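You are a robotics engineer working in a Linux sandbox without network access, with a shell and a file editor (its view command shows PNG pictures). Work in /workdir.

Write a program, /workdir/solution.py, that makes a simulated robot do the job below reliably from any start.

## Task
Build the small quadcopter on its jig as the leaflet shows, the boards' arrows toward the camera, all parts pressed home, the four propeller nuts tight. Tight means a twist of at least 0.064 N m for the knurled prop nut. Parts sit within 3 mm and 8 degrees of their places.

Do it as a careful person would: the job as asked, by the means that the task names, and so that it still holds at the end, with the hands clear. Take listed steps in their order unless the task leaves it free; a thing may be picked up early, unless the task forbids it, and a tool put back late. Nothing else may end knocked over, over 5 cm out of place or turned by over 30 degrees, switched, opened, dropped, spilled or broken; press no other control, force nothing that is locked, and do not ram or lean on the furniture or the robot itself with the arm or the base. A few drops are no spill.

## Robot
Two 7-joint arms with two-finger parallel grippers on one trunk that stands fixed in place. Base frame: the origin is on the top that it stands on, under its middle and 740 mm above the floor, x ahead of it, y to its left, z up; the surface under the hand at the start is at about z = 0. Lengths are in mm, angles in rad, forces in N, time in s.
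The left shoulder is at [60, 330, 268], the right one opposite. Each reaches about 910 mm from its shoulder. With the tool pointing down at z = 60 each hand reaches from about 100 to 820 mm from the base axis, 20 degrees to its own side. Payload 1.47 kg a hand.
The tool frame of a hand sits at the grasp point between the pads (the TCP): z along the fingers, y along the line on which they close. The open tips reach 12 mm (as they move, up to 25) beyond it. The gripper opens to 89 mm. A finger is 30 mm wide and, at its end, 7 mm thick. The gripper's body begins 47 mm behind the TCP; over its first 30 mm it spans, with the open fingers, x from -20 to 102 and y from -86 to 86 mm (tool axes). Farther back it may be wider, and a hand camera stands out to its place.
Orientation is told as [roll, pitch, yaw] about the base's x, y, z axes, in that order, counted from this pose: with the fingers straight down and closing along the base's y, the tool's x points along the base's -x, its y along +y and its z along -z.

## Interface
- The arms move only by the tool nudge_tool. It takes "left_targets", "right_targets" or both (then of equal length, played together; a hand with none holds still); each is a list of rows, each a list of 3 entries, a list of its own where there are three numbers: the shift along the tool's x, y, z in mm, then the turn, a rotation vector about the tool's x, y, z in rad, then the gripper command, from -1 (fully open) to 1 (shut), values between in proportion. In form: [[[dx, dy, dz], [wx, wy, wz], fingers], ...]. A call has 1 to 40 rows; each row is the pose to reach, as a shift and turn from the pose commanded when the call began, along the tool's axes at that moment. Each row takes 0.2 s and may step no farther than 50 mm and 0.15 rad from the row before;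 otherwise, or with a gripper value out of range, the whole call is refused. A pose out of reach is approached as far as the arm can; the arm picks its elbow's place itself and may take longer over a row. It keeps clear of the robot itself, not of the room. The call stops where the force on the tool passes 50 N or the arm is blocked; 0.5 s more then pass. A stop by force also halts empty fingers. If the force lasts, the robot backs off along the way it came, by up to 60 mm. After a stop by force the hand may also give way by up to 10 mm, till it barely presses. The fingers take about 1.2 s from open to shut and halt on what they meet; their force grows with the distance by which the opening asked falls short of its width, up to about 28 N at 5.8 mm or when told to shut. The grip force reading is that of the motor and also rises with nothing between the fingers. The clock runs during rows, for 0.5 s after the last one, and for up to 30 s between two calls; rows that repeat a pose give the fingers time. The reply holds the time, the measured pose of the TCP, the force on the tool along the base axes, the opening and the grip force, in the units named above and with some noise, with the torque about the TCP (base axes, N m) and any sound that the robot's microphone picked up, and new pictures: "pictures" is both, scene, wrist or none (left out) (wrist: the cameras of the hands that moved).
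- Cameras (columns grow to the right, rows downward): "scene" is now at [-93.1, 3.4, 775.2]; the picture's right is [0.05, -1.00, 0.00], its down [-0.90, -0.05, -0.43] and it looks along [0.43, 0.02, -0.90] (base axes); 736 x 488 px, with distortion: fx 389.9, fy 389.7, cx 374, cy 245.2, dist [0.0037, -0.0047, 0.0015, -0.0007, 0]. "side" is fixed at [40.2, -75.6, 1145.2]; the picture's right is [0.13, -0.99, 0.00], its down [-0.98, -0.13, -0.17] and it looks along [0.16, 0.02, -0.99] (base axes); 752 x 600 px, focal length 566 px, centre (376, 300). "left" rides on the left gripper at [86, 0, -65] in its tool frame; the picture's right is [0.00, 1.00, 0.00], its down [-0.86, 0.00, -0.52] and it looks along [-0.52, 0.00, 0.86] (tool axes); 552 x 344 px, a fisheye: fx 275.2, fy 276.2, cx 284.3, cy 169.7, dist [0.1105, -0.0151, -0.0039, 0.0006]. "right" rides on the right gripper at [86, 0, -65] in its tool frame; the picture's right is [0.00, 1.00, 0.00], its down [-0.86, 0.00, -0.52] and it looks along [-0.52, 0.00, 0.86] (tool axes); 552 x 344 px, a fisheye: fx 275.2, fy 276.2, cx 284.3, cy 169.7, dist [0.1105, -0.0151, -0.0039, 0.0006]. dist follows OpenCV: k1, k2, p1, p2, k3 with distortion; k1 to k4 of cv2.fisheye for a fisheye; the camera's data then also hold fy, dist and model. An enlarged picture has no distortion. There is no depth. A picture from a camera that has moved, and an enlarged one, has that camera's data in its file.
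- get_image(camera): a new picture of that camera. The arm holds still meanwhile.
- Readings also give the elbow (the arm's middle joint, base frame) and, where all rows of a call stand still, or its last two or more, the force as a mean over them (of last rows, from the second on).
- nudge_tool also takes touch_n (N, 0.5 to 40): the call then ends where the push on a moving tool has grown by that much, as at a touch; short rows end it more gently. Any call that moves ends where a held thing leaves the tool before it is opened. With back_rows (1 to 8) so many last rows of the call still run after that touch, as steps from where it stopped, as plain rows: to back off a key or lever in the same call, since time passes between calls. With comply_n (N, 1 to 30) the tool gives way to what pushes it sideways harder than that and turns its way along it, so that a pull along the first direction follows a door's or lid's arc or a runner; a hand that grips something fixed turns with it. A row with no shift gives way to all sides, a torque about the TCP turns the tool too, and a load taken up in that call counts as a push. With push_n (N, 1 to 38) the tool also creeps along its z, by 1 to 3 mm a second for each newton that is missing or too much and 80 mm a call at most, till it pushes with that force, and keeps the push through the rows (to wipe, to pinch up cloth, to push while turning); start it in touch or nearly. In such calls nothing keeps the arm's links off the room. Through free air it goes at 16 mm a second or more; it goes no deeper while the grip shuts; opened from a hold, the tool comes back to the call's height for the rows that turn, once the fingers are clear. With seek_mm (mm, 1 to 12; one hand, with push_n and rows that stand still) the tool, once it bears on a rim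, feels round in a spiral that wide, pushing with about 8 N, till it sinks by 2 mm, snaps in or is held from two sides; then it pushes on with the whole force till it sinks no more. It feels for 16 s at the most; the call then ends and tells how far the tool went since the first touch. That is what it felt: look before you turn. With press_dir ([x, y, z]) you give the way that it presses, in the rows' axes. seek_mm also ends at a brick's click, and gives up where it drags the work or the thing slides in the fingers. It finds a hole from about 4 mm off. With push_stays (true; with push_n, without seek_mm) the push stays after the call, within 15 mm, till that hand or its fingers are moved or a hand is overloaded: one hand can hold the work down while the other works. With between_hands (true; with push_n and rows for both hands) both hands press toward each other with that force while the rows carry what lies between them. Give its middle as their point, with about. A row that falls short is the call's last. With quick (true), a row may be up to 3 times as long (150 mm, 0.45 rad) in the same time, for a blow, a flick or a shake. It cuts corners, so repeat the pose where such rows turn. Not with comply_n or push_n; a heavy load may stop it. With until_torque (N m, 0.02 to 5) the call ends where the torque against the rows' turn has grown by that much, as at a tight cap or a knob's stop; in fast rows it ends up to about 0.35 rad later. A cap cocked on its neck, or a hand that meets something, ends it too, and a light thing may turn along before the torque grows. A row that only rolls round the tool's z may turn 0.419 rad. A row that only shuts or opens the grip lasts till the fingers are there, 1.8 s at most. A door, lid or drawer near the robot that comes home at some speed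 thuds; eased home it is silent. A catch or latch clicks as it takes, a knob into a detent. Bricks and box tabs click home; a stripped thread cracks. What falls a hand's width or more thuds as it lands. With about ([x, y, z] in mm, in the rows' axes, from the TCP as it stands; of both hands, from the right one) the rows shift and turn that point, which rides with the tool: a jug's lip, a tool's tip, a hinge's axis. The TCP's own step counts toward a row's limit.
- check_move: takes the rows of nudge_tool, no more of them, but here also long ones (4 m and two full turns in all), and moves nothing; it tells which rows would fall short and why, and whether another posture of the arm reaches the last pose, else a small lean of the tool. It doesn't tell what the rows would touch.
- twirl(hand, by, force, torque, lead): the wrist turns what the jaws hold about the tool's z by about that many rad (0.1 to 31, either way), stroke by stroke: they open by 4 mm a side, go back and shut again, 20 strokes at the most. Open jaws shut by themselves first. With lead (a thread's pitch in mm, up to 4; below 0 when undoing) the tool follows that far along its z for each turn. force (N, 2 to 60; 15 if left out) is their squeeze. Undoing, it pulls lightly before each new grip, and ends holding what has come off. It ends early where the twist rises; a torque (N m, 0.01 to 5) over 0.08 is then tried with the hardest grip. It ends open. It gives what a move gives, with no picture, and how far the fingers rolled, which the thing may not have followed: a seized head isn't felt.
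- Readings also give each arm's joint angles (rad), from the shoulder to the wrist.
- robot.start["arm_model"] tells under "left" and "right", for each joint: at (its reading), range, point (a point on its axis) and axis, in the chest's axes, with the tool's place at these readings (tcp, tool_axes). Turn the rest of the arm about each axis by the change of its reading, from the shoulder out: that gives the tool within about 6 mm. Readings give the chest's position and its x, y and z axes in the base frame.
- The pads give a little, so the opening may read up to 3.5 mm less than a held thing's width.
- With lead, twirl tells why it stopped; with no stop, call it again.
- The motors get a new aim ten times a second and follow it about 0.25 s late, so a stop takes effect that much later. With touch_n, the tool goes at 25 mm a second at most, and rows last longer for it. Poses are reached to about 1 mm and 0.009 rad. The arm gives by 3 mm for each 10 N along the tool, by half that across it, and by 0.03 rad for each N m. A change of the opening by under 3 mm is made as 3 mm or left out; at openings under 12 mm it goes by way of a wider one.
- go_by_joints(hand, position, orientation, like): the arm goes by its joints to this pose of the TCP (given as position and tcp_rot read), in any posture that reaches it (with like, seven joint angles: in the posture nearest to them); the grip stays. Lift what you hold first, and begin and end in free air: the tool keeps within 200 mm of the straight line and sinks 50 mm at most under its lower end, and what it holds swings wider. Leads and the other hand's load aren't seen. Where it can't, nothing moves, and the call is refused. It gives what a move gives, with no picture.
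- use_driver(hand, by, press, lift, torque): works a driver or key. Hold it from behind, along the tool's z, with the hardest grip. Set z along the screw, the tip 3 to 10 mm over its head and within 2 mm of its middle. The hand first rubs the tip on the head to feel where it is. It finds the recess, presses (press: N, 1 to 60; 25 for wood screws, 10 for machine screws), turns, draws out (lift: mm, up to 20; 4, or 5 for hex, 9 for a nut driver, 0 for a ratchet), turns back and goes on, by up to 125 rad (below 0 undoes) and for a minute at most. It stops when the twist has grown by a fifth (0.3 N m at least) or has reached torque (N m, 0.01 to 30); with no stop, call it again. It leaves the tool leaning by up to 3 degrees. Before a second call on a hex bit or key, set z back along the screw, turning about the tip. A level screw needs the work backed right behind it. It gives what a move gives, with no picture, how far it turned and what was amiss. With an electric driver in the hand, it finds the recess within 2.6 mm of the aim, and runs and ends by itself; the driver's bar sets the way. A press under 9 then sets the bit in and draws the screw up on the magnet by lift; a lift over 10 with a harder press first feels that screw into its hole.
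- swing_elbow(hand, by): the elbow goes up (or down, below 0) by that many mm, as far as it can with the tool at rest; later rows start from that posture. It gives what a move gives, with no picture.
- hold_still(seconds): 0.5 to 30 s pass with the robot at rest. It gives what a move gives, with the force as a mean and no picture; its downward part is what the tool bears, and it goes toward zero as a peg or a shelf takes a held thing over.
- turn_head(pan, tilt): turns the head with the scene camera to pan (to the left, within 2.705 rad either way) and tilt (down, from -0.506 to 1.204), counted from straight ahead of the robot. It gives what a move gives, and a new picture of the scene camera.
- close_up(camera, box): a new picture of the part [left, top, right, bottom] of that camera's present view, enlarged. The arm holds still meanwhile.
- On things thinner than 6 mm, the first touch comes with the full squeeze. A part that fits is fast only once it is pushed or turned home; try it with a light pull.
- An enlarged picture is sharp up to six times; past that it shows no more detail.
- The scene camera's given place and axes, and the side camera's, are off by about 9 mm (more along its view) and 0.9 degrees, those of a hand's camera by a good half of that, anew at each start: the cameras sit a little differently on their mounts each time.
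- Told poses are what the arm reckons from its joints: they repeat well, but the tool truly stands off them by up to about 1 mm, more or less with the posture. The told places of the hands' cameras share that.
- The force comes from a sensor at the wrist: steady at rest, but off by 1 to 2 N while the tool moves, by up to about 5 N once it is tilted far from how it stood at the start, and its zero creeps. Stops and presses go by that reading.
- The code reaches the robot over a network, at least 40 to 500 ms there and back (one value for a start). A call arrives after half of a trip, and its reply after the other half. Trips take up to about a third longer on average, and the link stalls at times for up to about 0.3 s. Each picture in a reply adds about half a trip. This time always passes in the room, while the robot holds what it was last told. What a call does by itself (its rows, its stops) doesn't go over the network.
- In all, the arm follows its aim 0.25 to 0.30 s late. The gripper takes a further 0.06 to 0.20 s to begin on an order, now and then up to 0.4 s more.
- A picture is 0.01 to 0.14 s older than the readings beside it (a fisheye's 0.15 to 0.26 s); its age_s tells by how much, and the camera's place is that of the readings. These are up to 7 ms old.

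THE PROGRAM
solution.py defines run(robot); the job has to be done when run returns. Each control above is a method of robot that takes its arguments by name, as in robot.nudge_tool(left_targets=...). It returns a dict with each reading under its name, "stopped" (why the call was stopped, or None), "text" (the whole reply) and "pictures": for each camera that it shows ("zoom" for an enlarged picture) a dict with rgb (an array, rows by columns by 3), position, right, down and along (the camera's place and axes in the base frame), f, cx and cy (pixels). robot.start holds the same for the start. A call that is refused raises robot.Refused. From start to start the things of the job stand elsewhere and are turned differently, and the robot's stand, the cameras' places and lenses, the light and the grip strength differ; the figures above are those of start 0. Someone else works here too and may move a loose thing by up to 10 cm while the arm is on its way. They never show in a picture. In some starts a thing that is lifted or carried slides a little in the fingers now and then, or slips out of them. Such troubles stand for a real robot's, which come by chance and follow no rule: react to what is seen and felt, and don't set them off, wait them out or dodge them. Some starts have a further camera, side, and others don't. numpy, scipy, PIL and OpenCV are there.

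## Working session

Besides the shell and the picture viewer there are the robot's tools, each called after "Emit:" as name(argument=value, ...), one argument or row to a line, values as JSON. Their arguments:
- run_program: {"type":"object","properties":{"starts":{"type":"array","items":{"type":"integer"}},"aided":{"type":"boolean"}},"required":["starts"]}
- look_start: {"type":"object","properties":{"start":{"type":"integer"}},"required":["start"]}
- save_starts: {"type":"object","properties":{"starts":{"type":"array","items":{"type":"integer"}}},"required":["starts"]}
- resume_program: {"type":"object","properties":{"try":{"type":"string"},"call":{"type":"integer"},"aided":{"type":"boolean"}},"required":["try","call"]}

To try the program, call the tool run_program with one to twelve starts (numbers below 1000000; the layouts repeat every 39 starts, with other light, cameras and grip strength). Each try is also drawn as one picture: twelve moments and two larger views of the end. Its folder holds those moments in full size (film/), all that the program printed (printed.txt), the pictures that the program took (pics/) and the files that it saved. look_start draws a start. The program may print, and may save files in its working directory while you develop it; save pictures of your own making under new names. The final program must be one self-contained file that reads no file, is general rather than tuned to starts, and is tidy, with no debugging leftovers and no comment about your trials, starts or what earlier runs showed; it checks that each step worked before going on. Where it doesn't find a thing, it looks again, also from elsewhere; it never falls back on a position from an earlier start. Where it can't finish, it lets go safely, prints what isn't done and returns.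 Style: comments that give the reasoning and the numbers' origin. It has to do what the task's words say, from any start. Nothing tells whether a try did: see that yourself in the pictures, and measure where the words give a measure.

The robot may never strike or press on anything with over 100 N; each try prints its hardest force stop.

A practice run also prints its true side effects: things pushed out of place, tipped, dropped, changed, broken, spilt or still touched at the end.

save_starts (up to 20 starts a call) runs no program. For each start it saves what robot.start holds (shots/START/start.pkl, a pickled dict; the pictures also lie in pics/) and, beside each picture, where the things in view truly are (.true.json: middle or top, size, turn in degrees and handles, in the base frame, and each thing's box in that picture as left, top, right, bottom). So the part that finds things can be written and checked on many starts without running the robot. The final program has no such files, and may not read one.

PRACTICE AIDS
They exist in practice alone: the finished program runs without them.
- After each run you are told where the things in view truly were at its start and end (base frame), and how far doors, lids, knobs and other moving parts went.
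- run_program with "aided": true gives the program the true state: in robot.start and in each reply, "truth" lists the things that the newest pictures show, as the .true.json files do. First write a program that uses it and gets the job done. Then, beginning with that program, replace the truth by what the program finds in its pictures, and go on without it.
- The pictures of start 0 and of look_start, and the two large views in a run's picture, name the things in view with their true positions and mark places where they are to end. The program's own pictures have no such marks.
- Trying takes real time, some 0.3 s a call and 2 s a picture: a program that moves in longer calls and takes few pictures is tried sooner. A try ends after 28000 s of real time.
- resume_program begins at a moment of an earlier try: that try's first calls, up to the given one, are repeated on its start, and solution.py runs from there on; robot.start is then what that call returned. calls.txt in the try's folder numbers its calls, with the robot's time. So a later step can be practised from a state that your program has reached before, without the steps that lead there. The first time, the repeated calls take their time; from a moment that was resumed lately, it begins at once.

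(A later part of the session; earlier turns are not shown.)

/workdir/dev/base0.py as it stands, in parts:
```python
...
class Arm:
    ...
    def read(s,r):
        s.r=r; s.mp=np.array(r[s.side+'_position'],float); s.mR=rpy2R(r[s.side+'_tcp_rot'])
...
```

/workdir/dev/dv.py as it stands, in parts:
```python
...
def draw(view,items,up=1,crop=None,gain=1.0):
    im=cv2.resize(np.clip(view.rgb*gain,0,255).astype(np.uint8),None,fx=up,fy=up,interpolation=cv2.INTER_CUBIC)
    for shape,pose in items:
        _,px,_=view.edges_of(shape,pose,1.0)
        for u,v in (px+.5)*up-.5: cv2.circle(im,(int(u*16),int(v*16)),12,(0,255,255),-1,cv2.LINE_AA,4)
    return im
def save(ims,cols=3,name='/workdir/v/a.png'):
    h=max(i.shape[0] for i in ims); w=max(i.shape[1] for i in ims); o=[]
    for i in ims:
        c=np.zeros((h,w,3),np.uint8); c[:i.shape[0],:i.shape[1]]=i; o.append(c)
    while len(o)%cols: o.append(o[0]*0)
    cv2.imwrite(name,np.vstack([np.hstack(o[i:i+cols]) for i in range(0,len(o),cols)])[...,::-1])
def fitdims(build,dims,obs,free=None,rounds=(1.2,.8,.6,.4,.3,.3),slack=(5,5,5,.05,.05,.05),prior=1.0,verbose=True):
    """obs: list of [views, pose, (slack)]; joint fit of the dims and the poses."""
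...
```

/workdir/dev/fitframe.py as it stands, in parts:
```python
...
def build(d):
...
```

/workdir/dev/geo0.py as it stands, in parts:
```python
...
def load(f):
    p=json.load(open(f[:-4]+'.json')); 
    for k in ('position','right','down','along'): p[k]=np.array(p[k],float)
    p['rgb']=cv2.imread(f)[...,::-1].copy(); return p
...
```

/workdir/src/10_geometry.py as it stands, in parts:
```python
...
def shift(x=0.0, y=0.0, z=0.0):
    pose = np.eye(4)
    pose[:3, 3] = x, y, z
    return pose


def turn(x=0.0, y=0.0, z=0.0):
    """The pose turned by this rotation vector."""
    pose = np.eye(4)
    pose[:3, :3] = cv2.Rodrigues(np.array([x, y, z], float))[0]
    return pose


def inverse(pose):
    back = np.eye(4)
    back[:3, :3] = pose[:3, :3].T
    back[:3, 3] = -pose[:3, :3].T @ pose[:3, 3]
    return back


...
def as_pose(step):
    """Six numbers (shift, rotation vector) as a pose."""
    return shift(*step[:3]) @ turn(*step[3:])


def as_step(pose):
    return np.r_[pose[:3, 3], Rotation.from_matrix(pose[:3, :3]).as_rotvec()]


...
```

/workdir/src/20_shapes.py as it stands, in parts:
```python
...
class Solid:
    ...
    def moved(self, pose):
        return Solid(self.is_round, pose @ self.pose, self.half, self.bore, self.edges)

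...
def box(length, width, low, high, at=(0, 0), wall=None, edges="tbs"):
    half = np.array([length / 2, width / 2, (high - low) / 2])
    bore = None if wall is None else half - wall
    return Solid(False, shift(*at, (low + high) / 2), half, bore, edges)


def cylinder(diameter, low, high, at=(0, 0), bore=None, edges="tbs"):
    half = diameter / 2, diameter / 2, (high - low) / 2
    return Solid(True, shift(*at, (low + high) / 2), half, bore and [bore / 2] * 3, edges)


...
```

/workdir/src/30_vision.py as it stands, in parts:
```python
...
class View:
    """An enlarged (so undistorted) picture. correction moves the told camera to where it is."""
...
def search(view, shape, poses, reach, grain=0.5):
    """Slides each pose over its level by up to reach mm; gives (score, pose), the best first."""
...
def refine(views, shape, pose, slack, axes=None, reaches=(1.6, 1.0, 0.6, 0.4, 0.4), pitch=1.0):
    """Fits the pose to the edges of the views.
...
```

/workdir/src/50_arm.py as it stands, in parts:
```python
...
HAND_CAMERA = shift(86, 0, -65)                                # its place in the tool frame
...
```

View /workdir/v/a.png

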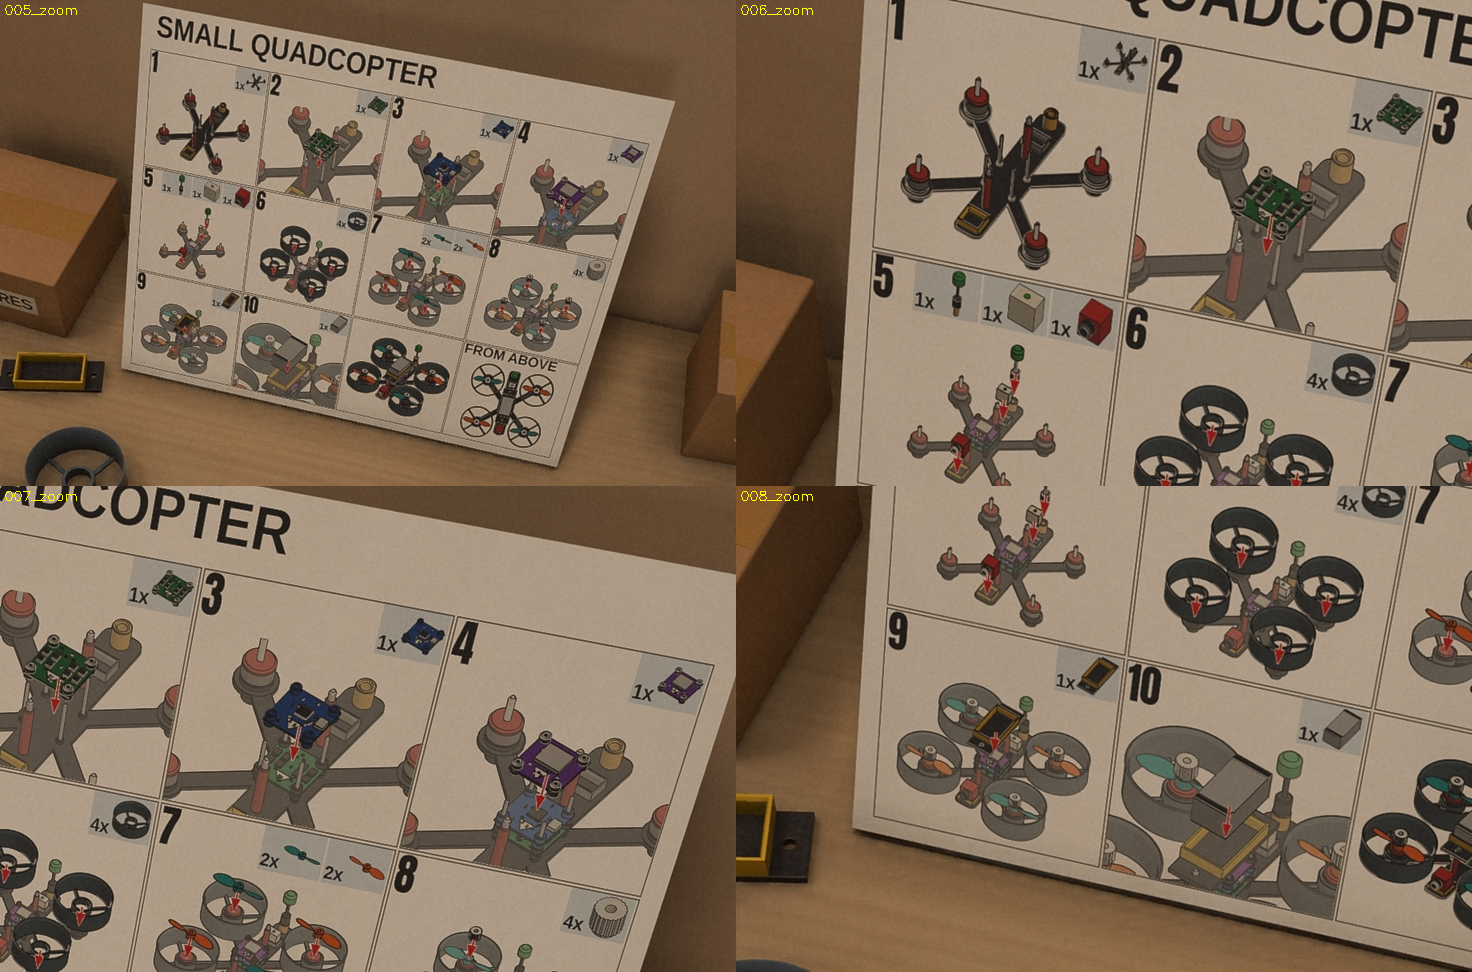

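View /workdir/v/c.png

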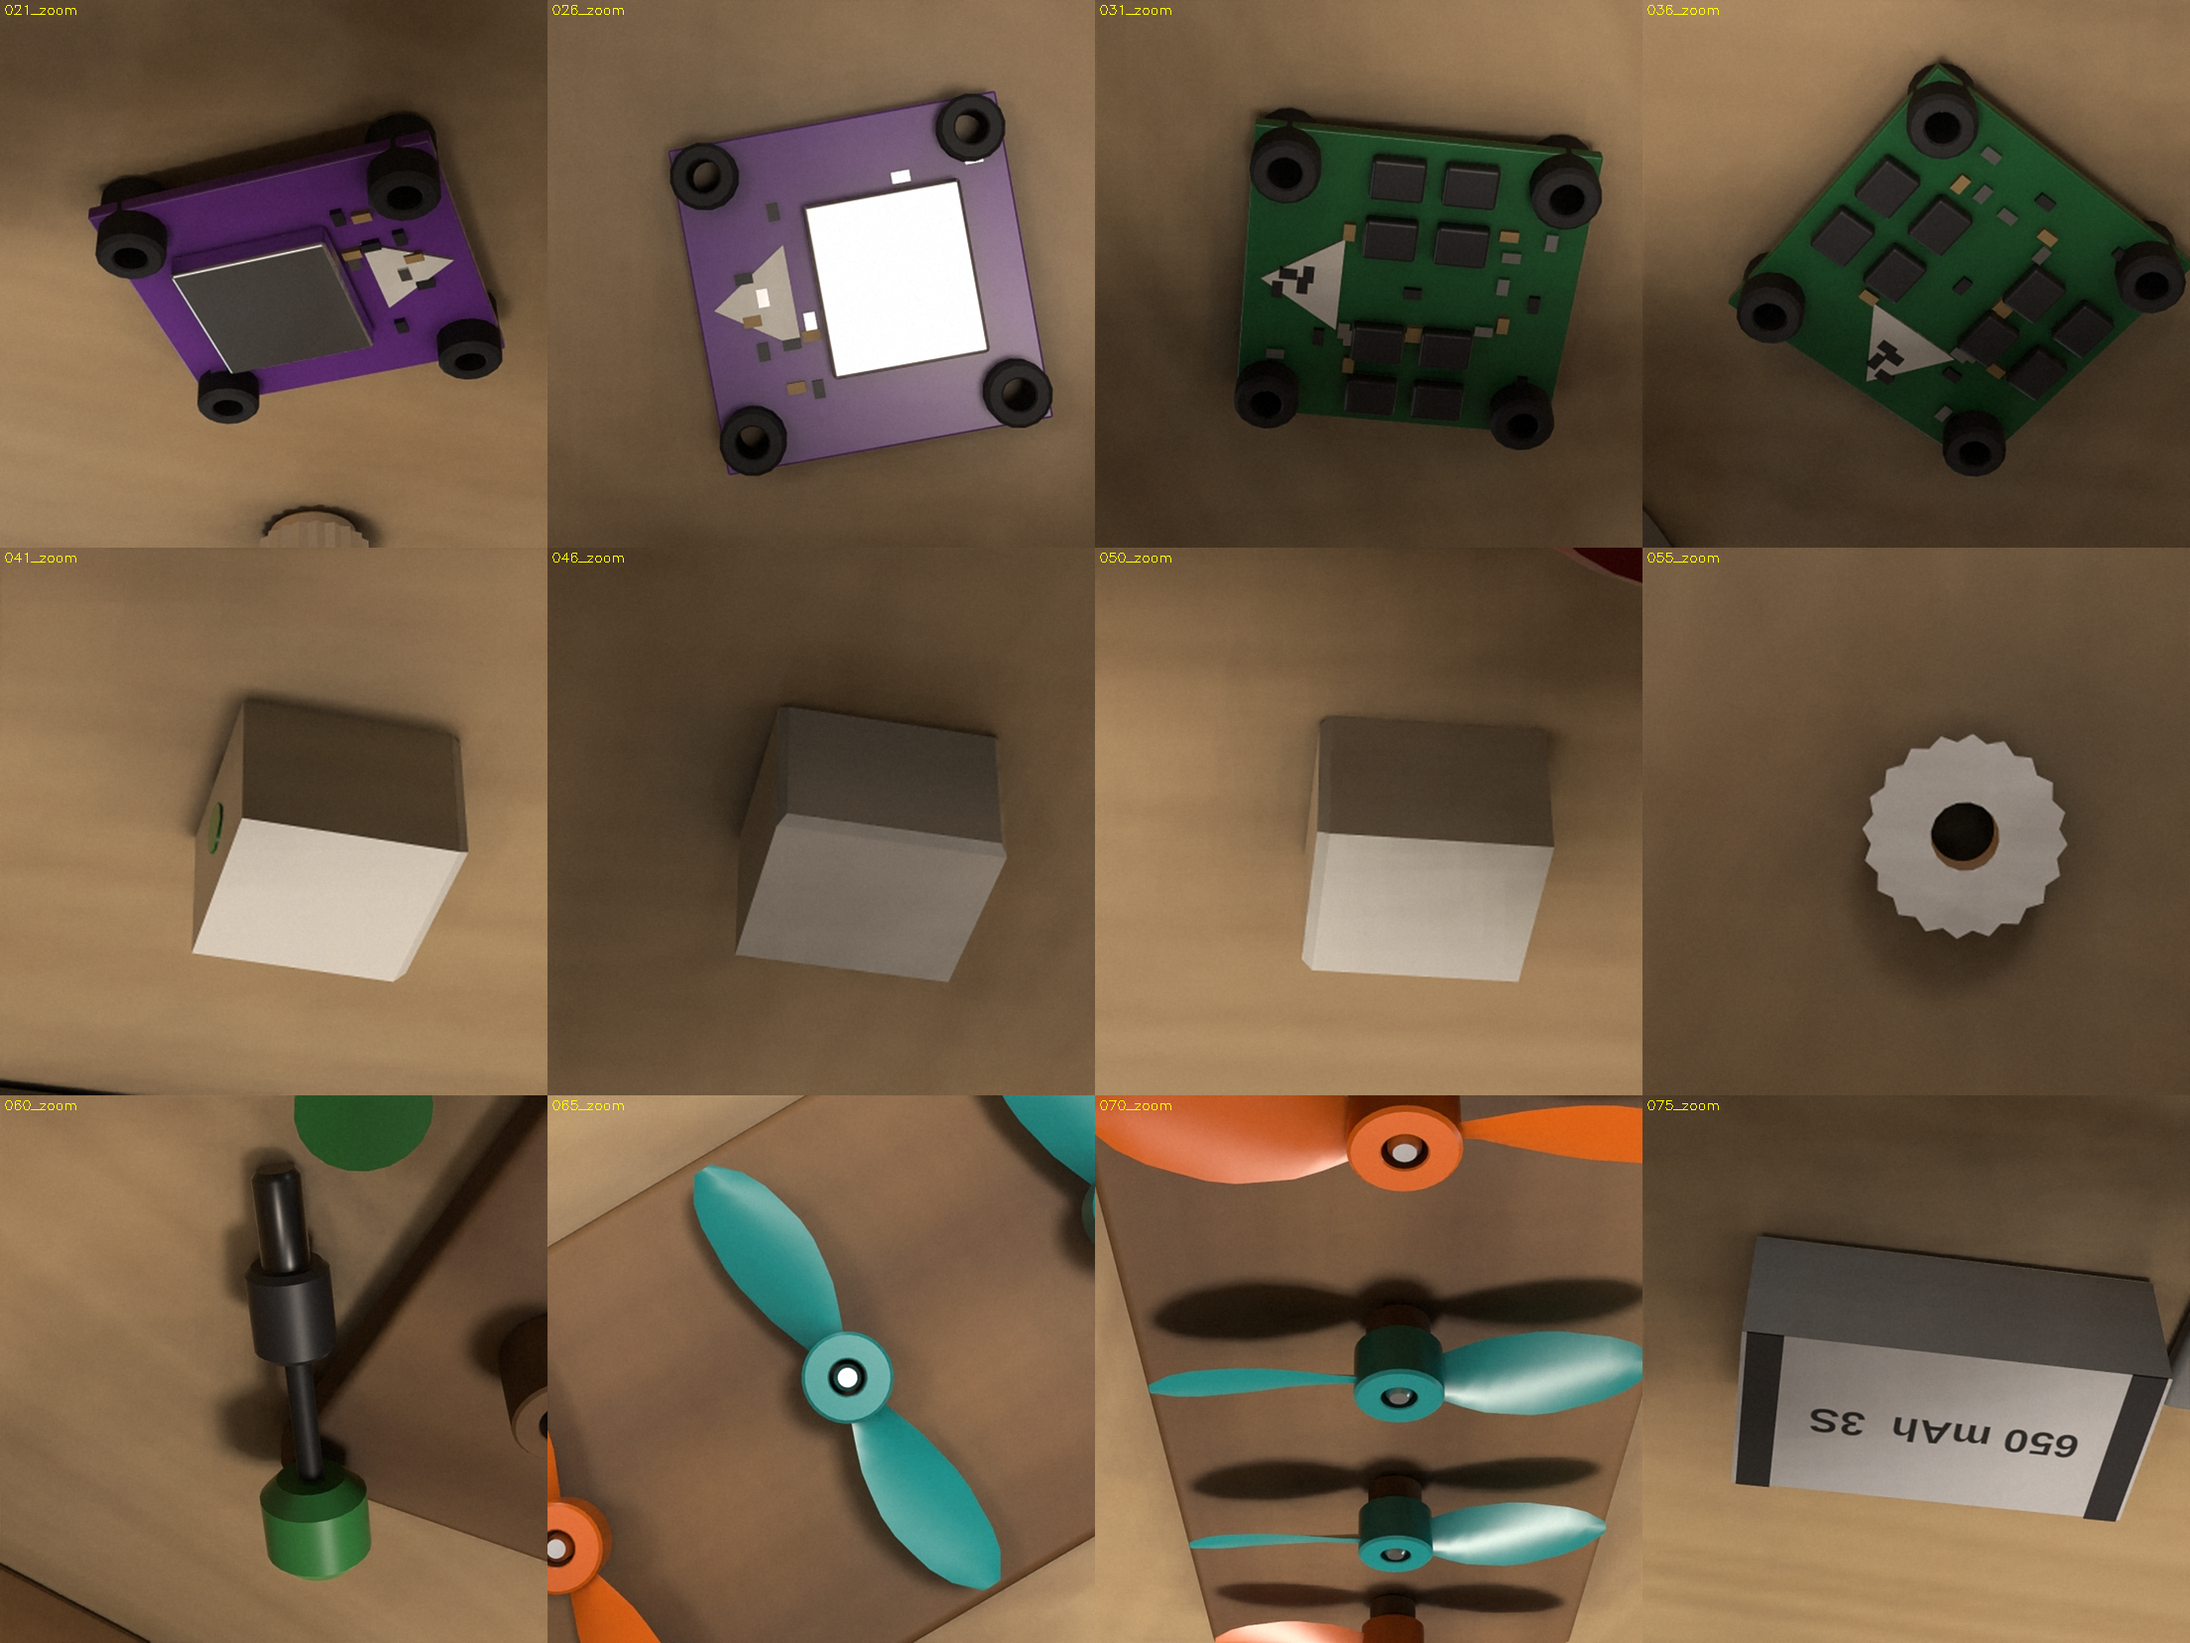

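View /workdir/v/d.png

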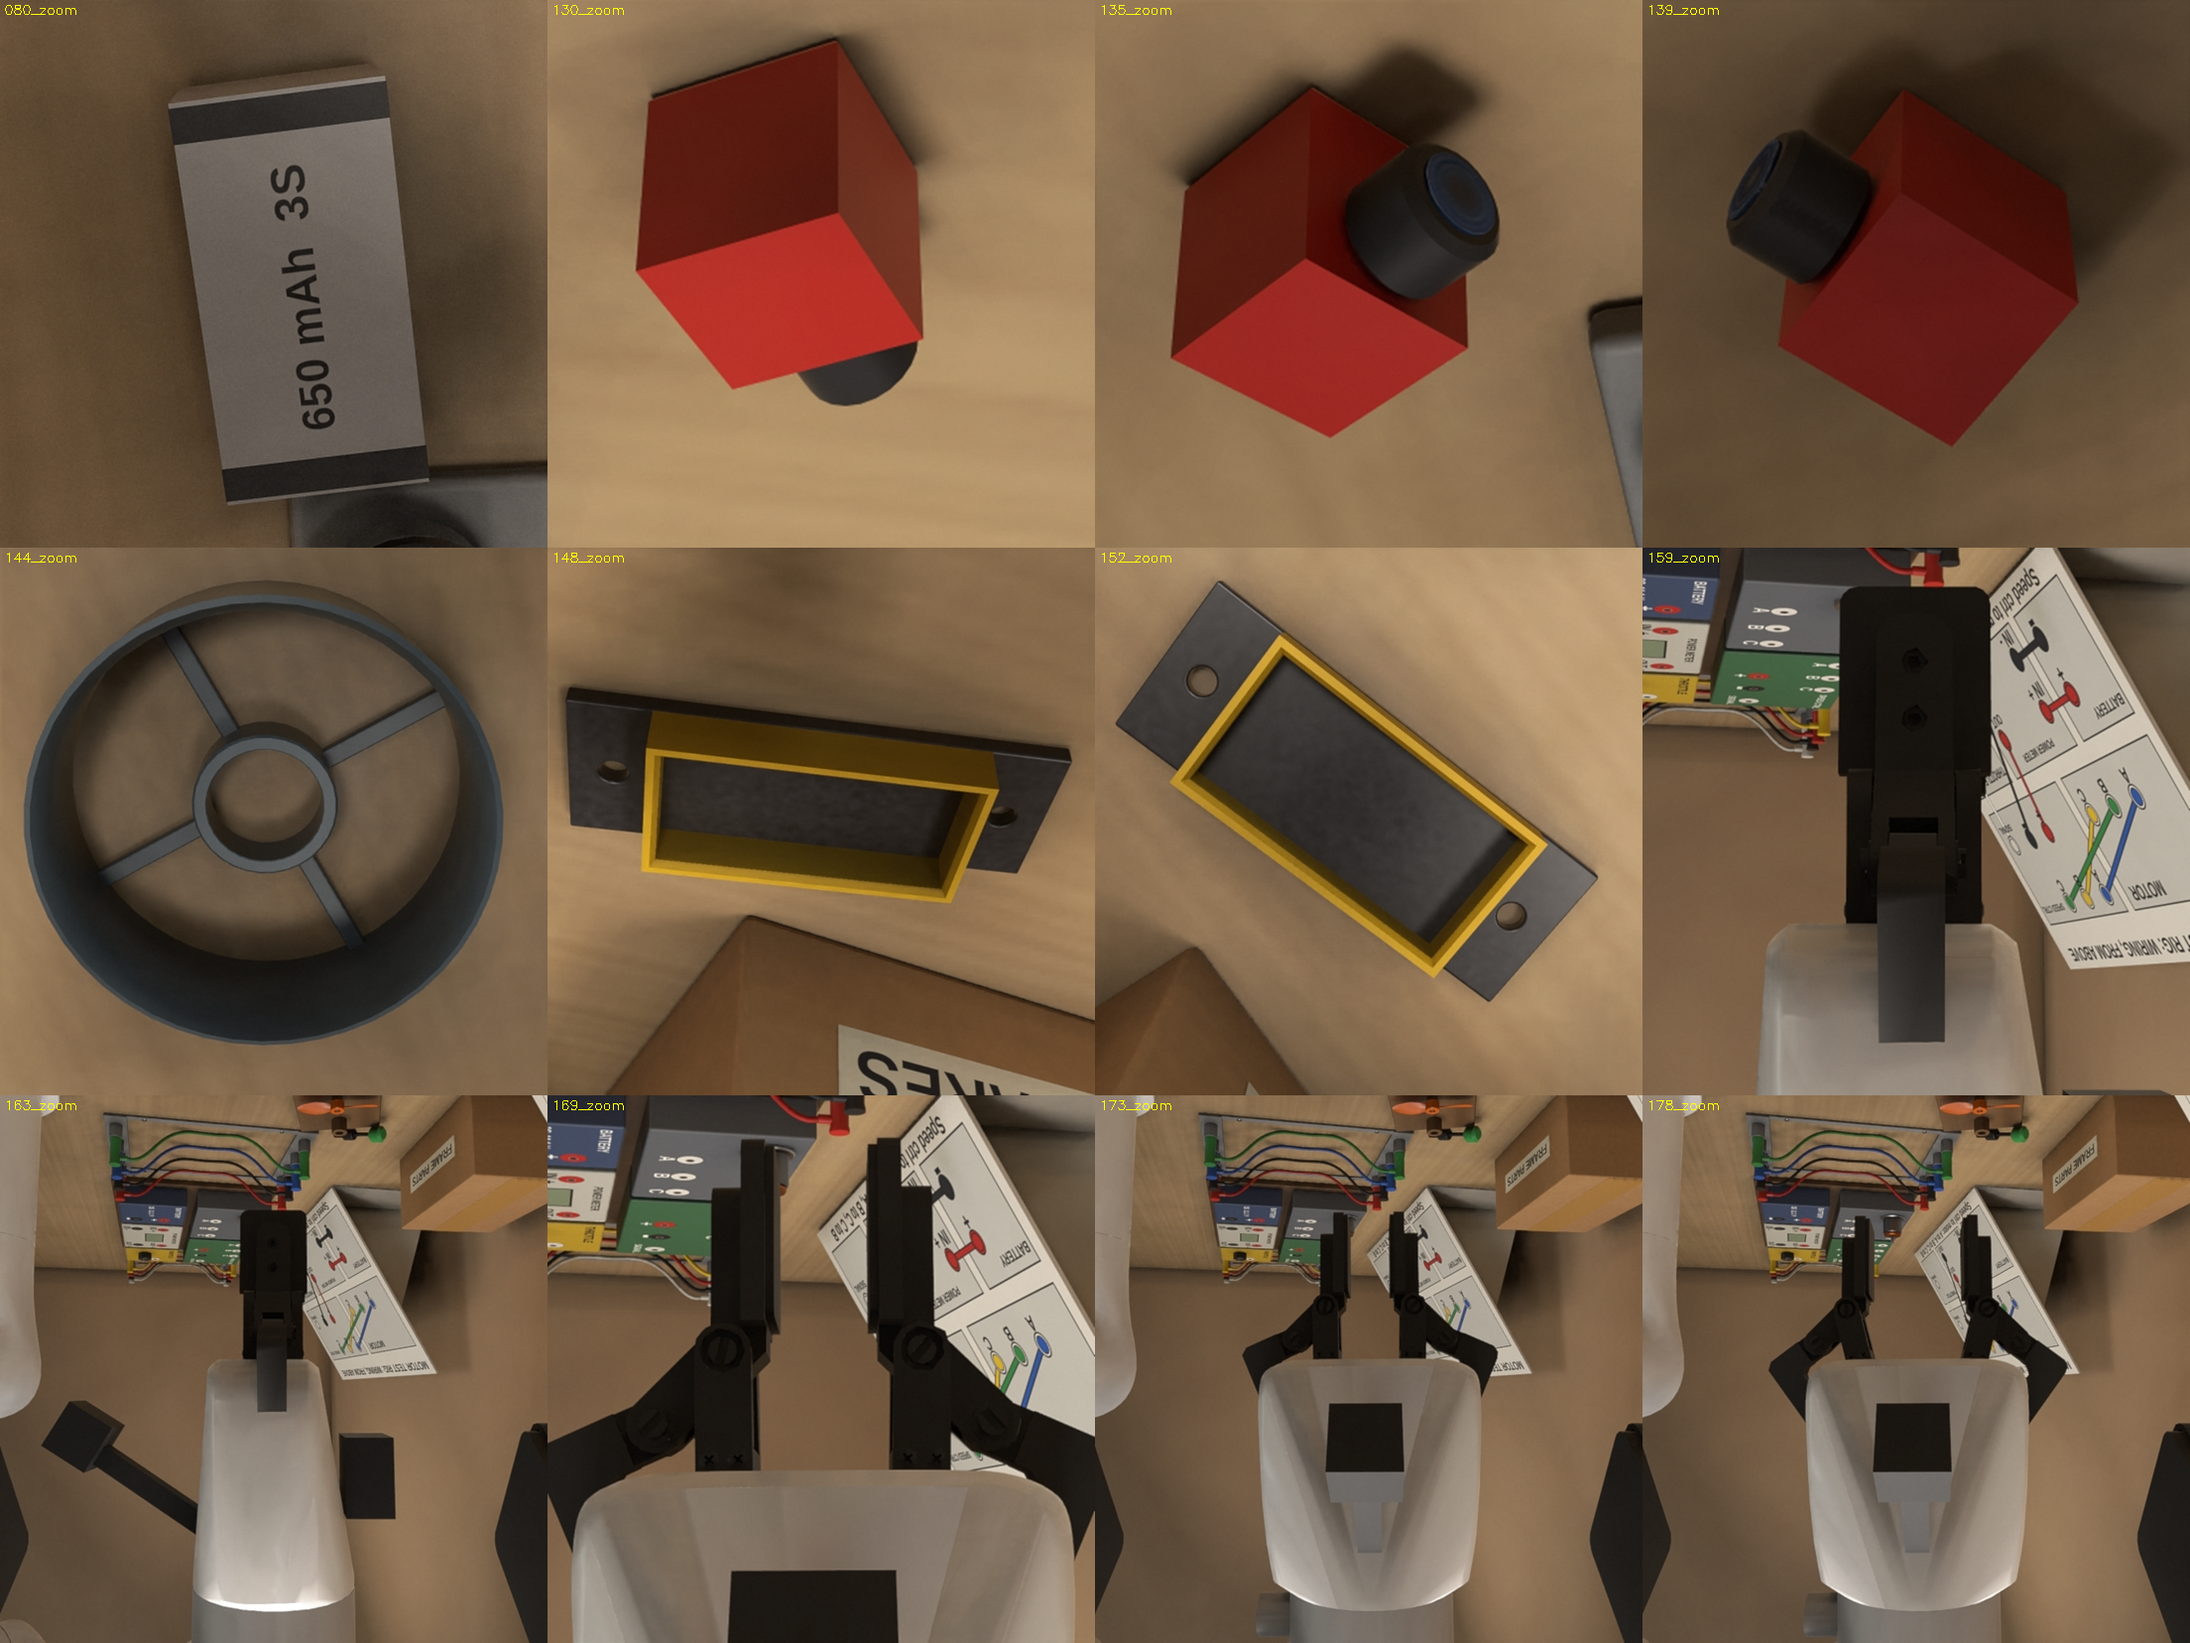

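```bash
cd /workdir; cat > src/40_models.py <<'EOF'
# ---------------------------------------------------------------------------------------------
# The kit, as measured in enlarged pictures. The frame's origin is the middle of its top face,
# x toward the camera's pocket. A part's origin is the middle of its underside, as it is mounted.
# ---------------------------------------------------------------------------------------------

CORNERS = (1, 1), (1, -1), (-1, -1), (-1, 1)
MOTORS = [(60.0 * a, 66.0 * b) for a, b in CORNERS]
STACK_PINS = [(15.25 * a, 15.25 * b) for a, b in CORNERS]
STANDOFFS = (40.0, 0.0), (-40.0, 0.0)


def frame_shape():
    shape = [box(23.7, 23.7, 0, 7, (66, 0), 1.08, "tbsh"),              # camera pocket
             box(16.7, 22.7, 0, 7, (-60, 0), 1.08, "tbsh"),             # receiver pocket
             cylinder(13.5, 0, 13.2, (-88, 0), 8, "bs"),                # antenna socket
             cylinder(12.66, 12.2, 14, (-88, 0), 9.45, "th")]
    for at in MOTORS:
        shape += [cylinder(31, -3, 0, at, edges="t"), cylinder(23, 3, 14.3, at, edges="ts"),
                  cylinder(20, 13.3, 16, at, edges="t"), cylinder(5, 16, 32.5, at, edges="s"),
                  cylinder(3, 32, 34, at, edges="t")]
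    for at in STACK_PINS:
        shape += [cylinder(6, 0, 2.4, at, edges="t"), cylinder(3, 2.4, 31.5, at, edges="s"),
                  cylinder(1.6, 31, 33, at, edges="t")]
    for at in STANDOFFS:
        shape += [cylinder(7.5, 0, 36.2, at), cylinder(5, 36.2, 42.5, at, edges="s"),
                  cylinder(3, 42, 44, at, edges="t")]
    return shape


FRAME = frame_shape()
EOF
cat > dev/cal8.py <<'EOF'
exec(open('/workdir/dev/dv.py').read())
LOG=pickle.load(open('runs/008_start0/log.pkl','rb'))
def mnt(m): return HAND_CAMERA@as_pose(m)@inverse(HAND_CAMERA)
def corr(T,m): return T@mnt(m)@inverse(T)
if __name__=='__main__':
  out={}
  import time
  for side in ('right','left'):
    L=[l for l in LOG if l[0]=='frame' and l[1]==side]
    m=np.zeros(6); F=shift(344,14,21)@turn(z=np.radians(167))
    for it in range(3):
        fits=[];rel=[]
        for l in L:
            v=View(l[3],corr(l[2],m)); t=time.time()
            if it==0:
                s=search(v,FRAME,[shift(z=dz)@F@turn(z=a) for a in np.radians([-3,0,3]) for dz in (-5,0,5)],15,grain=1.0); P=s[0][1]
                f=refine([v],FRAME,P,(5,5,8,.03,.03,.05),reaches=(3,2,1.5,1,.7,.5)); print([round(x[0],2) for x in s],round(f.share,2),as_step(inverse(F)@f.pose),time.time()-t)
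            else: f=refine([v],FRAME,F,(3,3,3,.02,.02,.02),reaches=(1,.7,.5,.4))
            fits.append(f); rel.append(inverse(corr(l[2],m))@f.pose)
        def res(x):
            F=as_pose([x[6],x[7],x[8],0,0,x[9]]); out=[]; E.clear()
            for l,r,f in zip(L,rel,fits):
                P=corr(l[2],x[:6])@r; e=np.r_[P[:3,3]-F[:3,3],as_step(P@inverse(F))[3:]]
                C=np.linalg.inv(f.info)+np.diag([.4,.4,.4,.002,.002,.002])**2
                out.append(np.linalg.solve(np.linalg.cholesky(C),e)); E.append(e)
            return np.concatenate(out+[x[:6]/[4,4,4,.01,.01,.01]])
        E=[]; r=least_squares(res,np.r_[m,344,14,21,2.92]); res(r.x); m=r.x[:6]; F=as_pose([*r.x[6:9],0,0,r.x[9]])
        print(side,r.x[:3],r.x[3:6]*57.3,r.x[6:9],r.x[9]*57.3, np.sqrt(np.diag(np.linalg.inv(r.jac.T@r.jac)))*[1,1,1,57,57,57,1,1,1,57])
    for e,f in zip(E,fits): print(e*[1,1,1,57,57,57],round(f.share,2))
    out[side]=m
  pickle.dump(out,open('dev/m8.pkl','wb'))
EOF
python3 dev/cal8.py
```

```text
[np.float32(0.59), np.float32(0.58), np.float32(0.47), np.float32(0.32), np.float32(0.31), np.float32(0.27), np.float32(0.27), np.float32(0.25), np.float32(0.25)] 0.83 [ 1.31 -5.66  4.21 -0.01  0.    0.01] 0.3501272201538086
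[np.float32(0.67), np.float32(0.62), np.float32(0.49), np.float32(0.42), np.float32(0.39), np.float32(0.38), np.float32(0.38), np.float32(0.37), np.float32(0.33)] 0.88 [ 4.06  1.57  4.26 -0.   -0.01  0.01] 0.33681583404541016
[np.float32(0.65), np.float32(0.6), np.float32(0.44), np.float32(0.39), np.float32(0.38), np.float32(0.37), np.float32(0.36), np.float32(0.33), np.float32(0.31)] 0.84 [-5.03 -2.56  3.89  0.    0.    0.01] 0.3387300968170166
[np.float32(0.64), np.float32(0.57), np.float32(0.46), np.float32(0.31), np.float32(0.29), np.float32(0.28), np.float32(0.27), np.float32(0.26), np.float32(0.26)] 0.85 [-2.07  4.03  4.26  0.   -0.    0.01] 0.3380875587463379
[np.float32(0.74), np.float32(0.62), np.float32(0.5), np.float32(0.39), np.float32(0.36), np.float32(0.34), np.float32(0.28), np.float32(0.27), np.float32(0.24)] 0.89 [-0.6  -5.54  4.08 -0.01  0.    0.01] 0.3222365379333496
[np.float32(0.55), np.float32(0.54), np.float32(0.45), np.float32(0.27), np.float32(0.26), np.float32(0.26), np.float32(0.25), np.float32(0.25), np.float32(0.22)] 0.82 [ 0.28  4.57  3.97 -0.   -0.    0.01] 0.3305354118347168
right [-1.48 -3.35  3.43] [0.28 0.2  0.28] [344.62  14.55  21.34] 167.3171839479132 [0.24 0.45 0.82 0.05 0.05 0.2  0.19 0.17 0.8  0.2 ]
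right [-1.49 -3.34  3.41] [0.28 0.2  0.29] [344.62  14.55  21.35] 167.31071712848916 [0.24 0.45 0.82 0.05 0.05 0.2  0.19 0.17 0.8  0.2 ]
right [-1.49 -3.34  3.42] [0.28 0.21 0.29] [344.62  14.55  21.35] 167.30886443227618 [0.24 0.45 0.82 0.05 0.05 0.2  0.19 0.17 0.8  0.2 ]
[ 0.15  0.31  0.02  0.17 -0.   -0.02] 0.83
[-0.03 -0.21  0.07  0.03  0.01  0.01] 0.89
[-0.09  0.16 -0.29  0.05  0.08 -0.04] 0.84
[-0.1   0.01  0.06  0.03  0.03  0.05] 0.85
[ 0.06 -0.23 -0.03 -0.03  0.06 -0.01] 0.89
[ 0.   -0.03  0.18  0.07 -0.01  0.01] 0.82
[np.float32(0.54), np.float32(0.5), np.float32(0.47), np.float32(0.43), np.float32(0.42), np.float32(0.39), np.float32(0.22), np.float32(0.2), np.float32(0.19)] 0.49 [ 2.37  1.85 -1.54 -0.    0.01  0.01] 0.33562302589416504
[np.float32(0.58), np.float32(0.57), np.float32(0.48), np.float32(0.45), np.float32(0.42), np.float32(0.42), np.float32(0.33), np.float32(0.31), np.float32(0.3)] 0.35 [-3.28  6.45  2.47  0.    0.    0.01] 0.33418798446655273
[np.float32(0.61), np.float32(0.55), np.float32(0.53), np.float32(0.43), np.float32(0.42), np.float32(0.41), np.float32(0.34), np.float32(0.32), np.float32(0.31)] 0.85 [ 1.29 -2.38 -1.22 -0.    0.01  0.02] 0.3363363742828369
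[np.float32(0.55), np.float32(0.52), np.float32(0.47), np.float32(0.41), np.float32(0.41), np.float32(0.36), np.float32(0.24), np.float32(0.21), np.float32(0.18)] 0.7 [-3.59 -1.01 -1.21  0.01 -0.    0.02] 0.3307774066925049
[np.float32(0.69), np.float32(0.65), np.float32(0.53), np.float32(0.41), np.float32(0.38), np.float32(0.36), np.float32(0.27), np.float32(0.26), np.float32(0.24)] 0.88 [ 2.66  2.54  0.96 -0.01 -0.    0.01] 0.321552038192749
[np.float32(0.54), np.float32(0.5), np.float32(0.49), np.float32(0.44), np.float32(0.42), np.float32(0.37), np.float32(0.27), np.float32(0.27), np.float32(0.26)] 0.47 [-2.42 -3.27 -1.64  0.01 -0.    0.01] 0.3289358615875244
left [-4.89  3.41  0.39] [0.23 0.21 0.82] [344.39  12.81  19.73] 166.8352039300916 [0.24 0.45 0.82 0.05 0.05 0.2  0.19 0.17 0.8  0.2 ]
left [-4.63  3.61 -0.96] [0.38 0.24 0.64] [344.31  12.96  20.66] 167.18168815095777 [0.24 0.45 0.82 0.05 0.05 0.2  0.19 0.17 0.8  0.2 ]
left [-3.99  4.07 -1.44] [0.5  0.15 0.6 ] [344.42  13.21  21.15] 167.3292204346951 [0.24 0.45 0.82 0.05 0.05 0.2  0.19 0.17 0.8  0.2 ]
[ 0.03  0.03 -0.2  -0.03 -0.35  0.04] 0.58
[ 0.01  0.08  0.19  0.01  0.02 -0.04] 0.87
[-0.2  -0.03 -0.2   0.12 -0.   -0.04] 0.84
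[-0.05  0.11  0.05  0.01 -0.08  0.06] 0.82
[-0.04 -0.05  0.19  0.08  0.04  0.01] 0.88
[ 0.26 -0.14 -0.06  0.06 -0.06 -0.02] 0.82
```

```bash
cd /workdir; sed -i 's/for it in range(3)/for it in range(7)/; s/reaches=(1,.7,.5,.4))/reaches=(1.5,1,1,.7,.5,.4))/' dev/cal8.py; python3 dev/cal8.py | grep -A7 "^left" | tail -8
cat > dev/fitparts.py <<'EOF'
exec(open('/workdir/dev/cal8.py').read().split("if __name__")[0])
M=pickle.load(open('dev/m8.pkl','rb'))
def views(tag): return [View(l[3],corr(l[2],M[l[1]])) for l in LOG if l[0]==tag]
def lying(solid,T): return solid.moved(T)
def board(d):
    S=[box(d['w'],d['w'],d['z0'],d['z1'])]
    for at in STACK_PINS: S+=[cylinder(d['gd'],d['c'],d['h']-d['c'],at,d['hd'],'s'),cylinder(d['gt'],0,d['h'],at,d['hd'],'th')]
    return S
def cam(d): return [box(d['l'],d['w'],0,d['h']),cylinder(d['ld'],d['l']/2,d['lx']-1,edges='bst').moved(shift(z=d['lz'])@turn(y=np.pi/2)),cylinder(d['ld2'],d['l']/2,d['lx'],edges='t').moved(shift(z=d['lz'])@turn(y=np.pi/2))]
def rx(d): return [box(d['l'],d['w'],0,d['h'])]
def bat(d): return [box(d['l'],d['w'],0,d['h'])]
def deck(d): return [box(d['l'],d['w'],0,d['t']),box(d['pl'],d['pw'],d['t'],d['h'],wall=d['wall'],edges='tbsh')]+[cylinder(d['hd']+2,0,d['t'],(a*d['hx'],0),d['hd'],'h') for a in (1,-1)]
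def guard(d):
    S=[cylinder(d['D'],d['z0'],d['h'],bore=d['Di'],edges='tbsh'),cylinder(d['Di']+.2,d['z0'],d['z0']+.05,bore=d['Di'],edges='h'),cylinder(d['d'],0,d['hh'],bore=d['di'],edges='tbh')]
    for k in range(4): S+=[box(26,d['sw'],d['s0'],d['s1'],(27.5,0),edges='tb').moved(turn(z=k*np.pi/2))]
    return S
def go(tag,build,d,at,turns,free=None,reach=6,slack=(5,5,1.,.003,.003,.1),extra=[],tags=None):
    V=views(tag)+extra; sh=build(d)
    s=search(V[0],sh,[shift(*at)@turn(z=a) for a in np.radians(turns)],reach); P=s[0][1]
    f=refine(V,sh,P,slack,reaches=(2,1.5,1,.7))
    d,poses=fitdims(build,d,[[V,f.pose,slack]],free,rounds=(1.5,1.2,1,.8,.6,.4,.3,.3))
    print(tag,s[0][0],as_step(poses[0])*[1,1,1,57.3,57.3,57.3])
    return [draw(v,[(build(d),poses[0])],gain=1.4) for v in V]
if __name__=='__main__':
    ims=[]
    B=dict(w=36,z0=3.7,z1=5.3,gd=7.6,gt=6.6,c=.5,h=9,hd=3.6)
    ims+=go('video',board,B,(180,-185,0),range(0,90,4),[k for k in B if k!='c'])
    ims+=go('speed',board,B,(58,-86,0),range(0,90,4),[k for k in B if k!='c'])[:1]
    ims+=go('camera',cam,dict(l=19,w=19,h=21,ld=13.5,ld2=11.5,lx=18.5,lz=14),(274,144,0),range(0,360,6),reach=8)[:2]
    ims+=go('receiver',rx,dict(l=18,w=18,h=12),(205,-15,0),range(0,90,5))[:1]
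    ims+=go('battery',bat,dict(l=60,w=30,h=23),(391,-121,0),range(0,180,3))[:1]
    ims+=go('deck',deck,dict(l=98,w=36,t=3,pl=65,pw=35,h=14,wall=1.5,hd=5.6,hx=40),(573,241,0),range(0,180,2))[:1]
    ims+=go('guard',guard,dict(D=85,Di=82,z0=4,h=30,d=28,di=23.6,hh=10,sw=3.5,s0=4,s1=7),(288,374,0),range(0,90,3))
    save(ims,3)
EOF
python3 dev/fitparts.py
```

```text
left [-3.65  4.14 -1.55] [0.52 0.08 0.58] [344.52  13.23  21.41] 167.36966614683777 [0.24 0.45 0.82 0.05 0.05 0.2  0.19 0.17 0.8  0.2 ]
left [-3.65  4.14 -1.55] [0.52 0.08 0.58] [344.52  13.23  21.41] 167.36943769177861 [0.24 0.45 0.82 0.05 0.05 0.2  0.19 0.17 0.8  0.2 ]
[ 0.26 -0.01 -0.16  0.07  0.02  0.09] 0.83
[-0.11  0.    0.19  0.09 -0.01 -0.06] 0.87
[-0.27  0.04 -0.2   0.06  0.03 -0.06] 0.85
[-0.08  0.08  0.06  0.04 -0.01  0.06] 0.83
[-0.09 -0.03  0.2   0.07 -0.03 -0.  ] 0.88
[ 0.29 -0.07 -0.09  0.02 -0.01 -0.03] 0.82
w=37.83(0.01) z0=4.83(0.50) z1=4.83(0.50) gd=7.34(0.04) gt=7.28(0.02) h=8.39(0.50) hd=3.76(0.03)
inl [0.67, 0.74]
video 0.6917813 [ 179.75 -183.41    0.46    0.07    0.67   27.38]
w=38.13(0.01) z0=4.62(0.50) z1=4.62(0.50) gd=7.77(0.03) gt=7.16(0.02) h=8.48(0.50) hd=3.75(0.03)
inl [0.82, 0.71]
speed 0.6695854 [ 57.61 -85.68  -0.31   0.02   0.1   47.89]
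l=19.12(0.01) w=19.05(0.01) h=20.36(0.02) ld=12.03(0.02) ld2=10.06(0.03) lx=18.55(0.01) lz=13.49(0.03)
inl [1.0, 0.94, 0.79]
camera 0.9503381 [269.95 142.36   0.35  -0.07   0.06  23.4 ]
l=17.86(0.01) w=17.96(0.01) h=12.20(0.02)
inl [0.73, 0.83, 0.69]
receiver 0.86662525 [204.58 -13.91   0.28   0.11  -0.09  76.16]
l=59.92(0.03) w=30.17(0.02) h=22.71(0.04)
inl [0.77, 0.68]
battery 0.861913 [ 391.28 -120.46    0.33    0.1     0.     81.68]
l=98.40(0.04) w=35.88(0.03) t=3.63(0.03) pl=66.02(0.03) pw=35.89(0.02) h=13.82(0.03) wall=1.56(0.01) hd=5.91(0.05) hx=40.16(0.04)
inl [0.9, 0.74]
deck 0.91369474 [572.78 241.15  -1.03   0.1    0.04  91.82]
D=85.02(0.13) Di=81.73(0.13) z0=3.80(0.21) h=31.42(0.21) d=26.69(0.07) di=23.38(0.11) hh=11.77(0.23) sw=3.71(0.03) s0=4.11(0.22) s1=7.60(0.21)
inl [0.41]
guard 0.59399265 [287.46 373.29  -0.65  -0.28   0.82  86.12]
```

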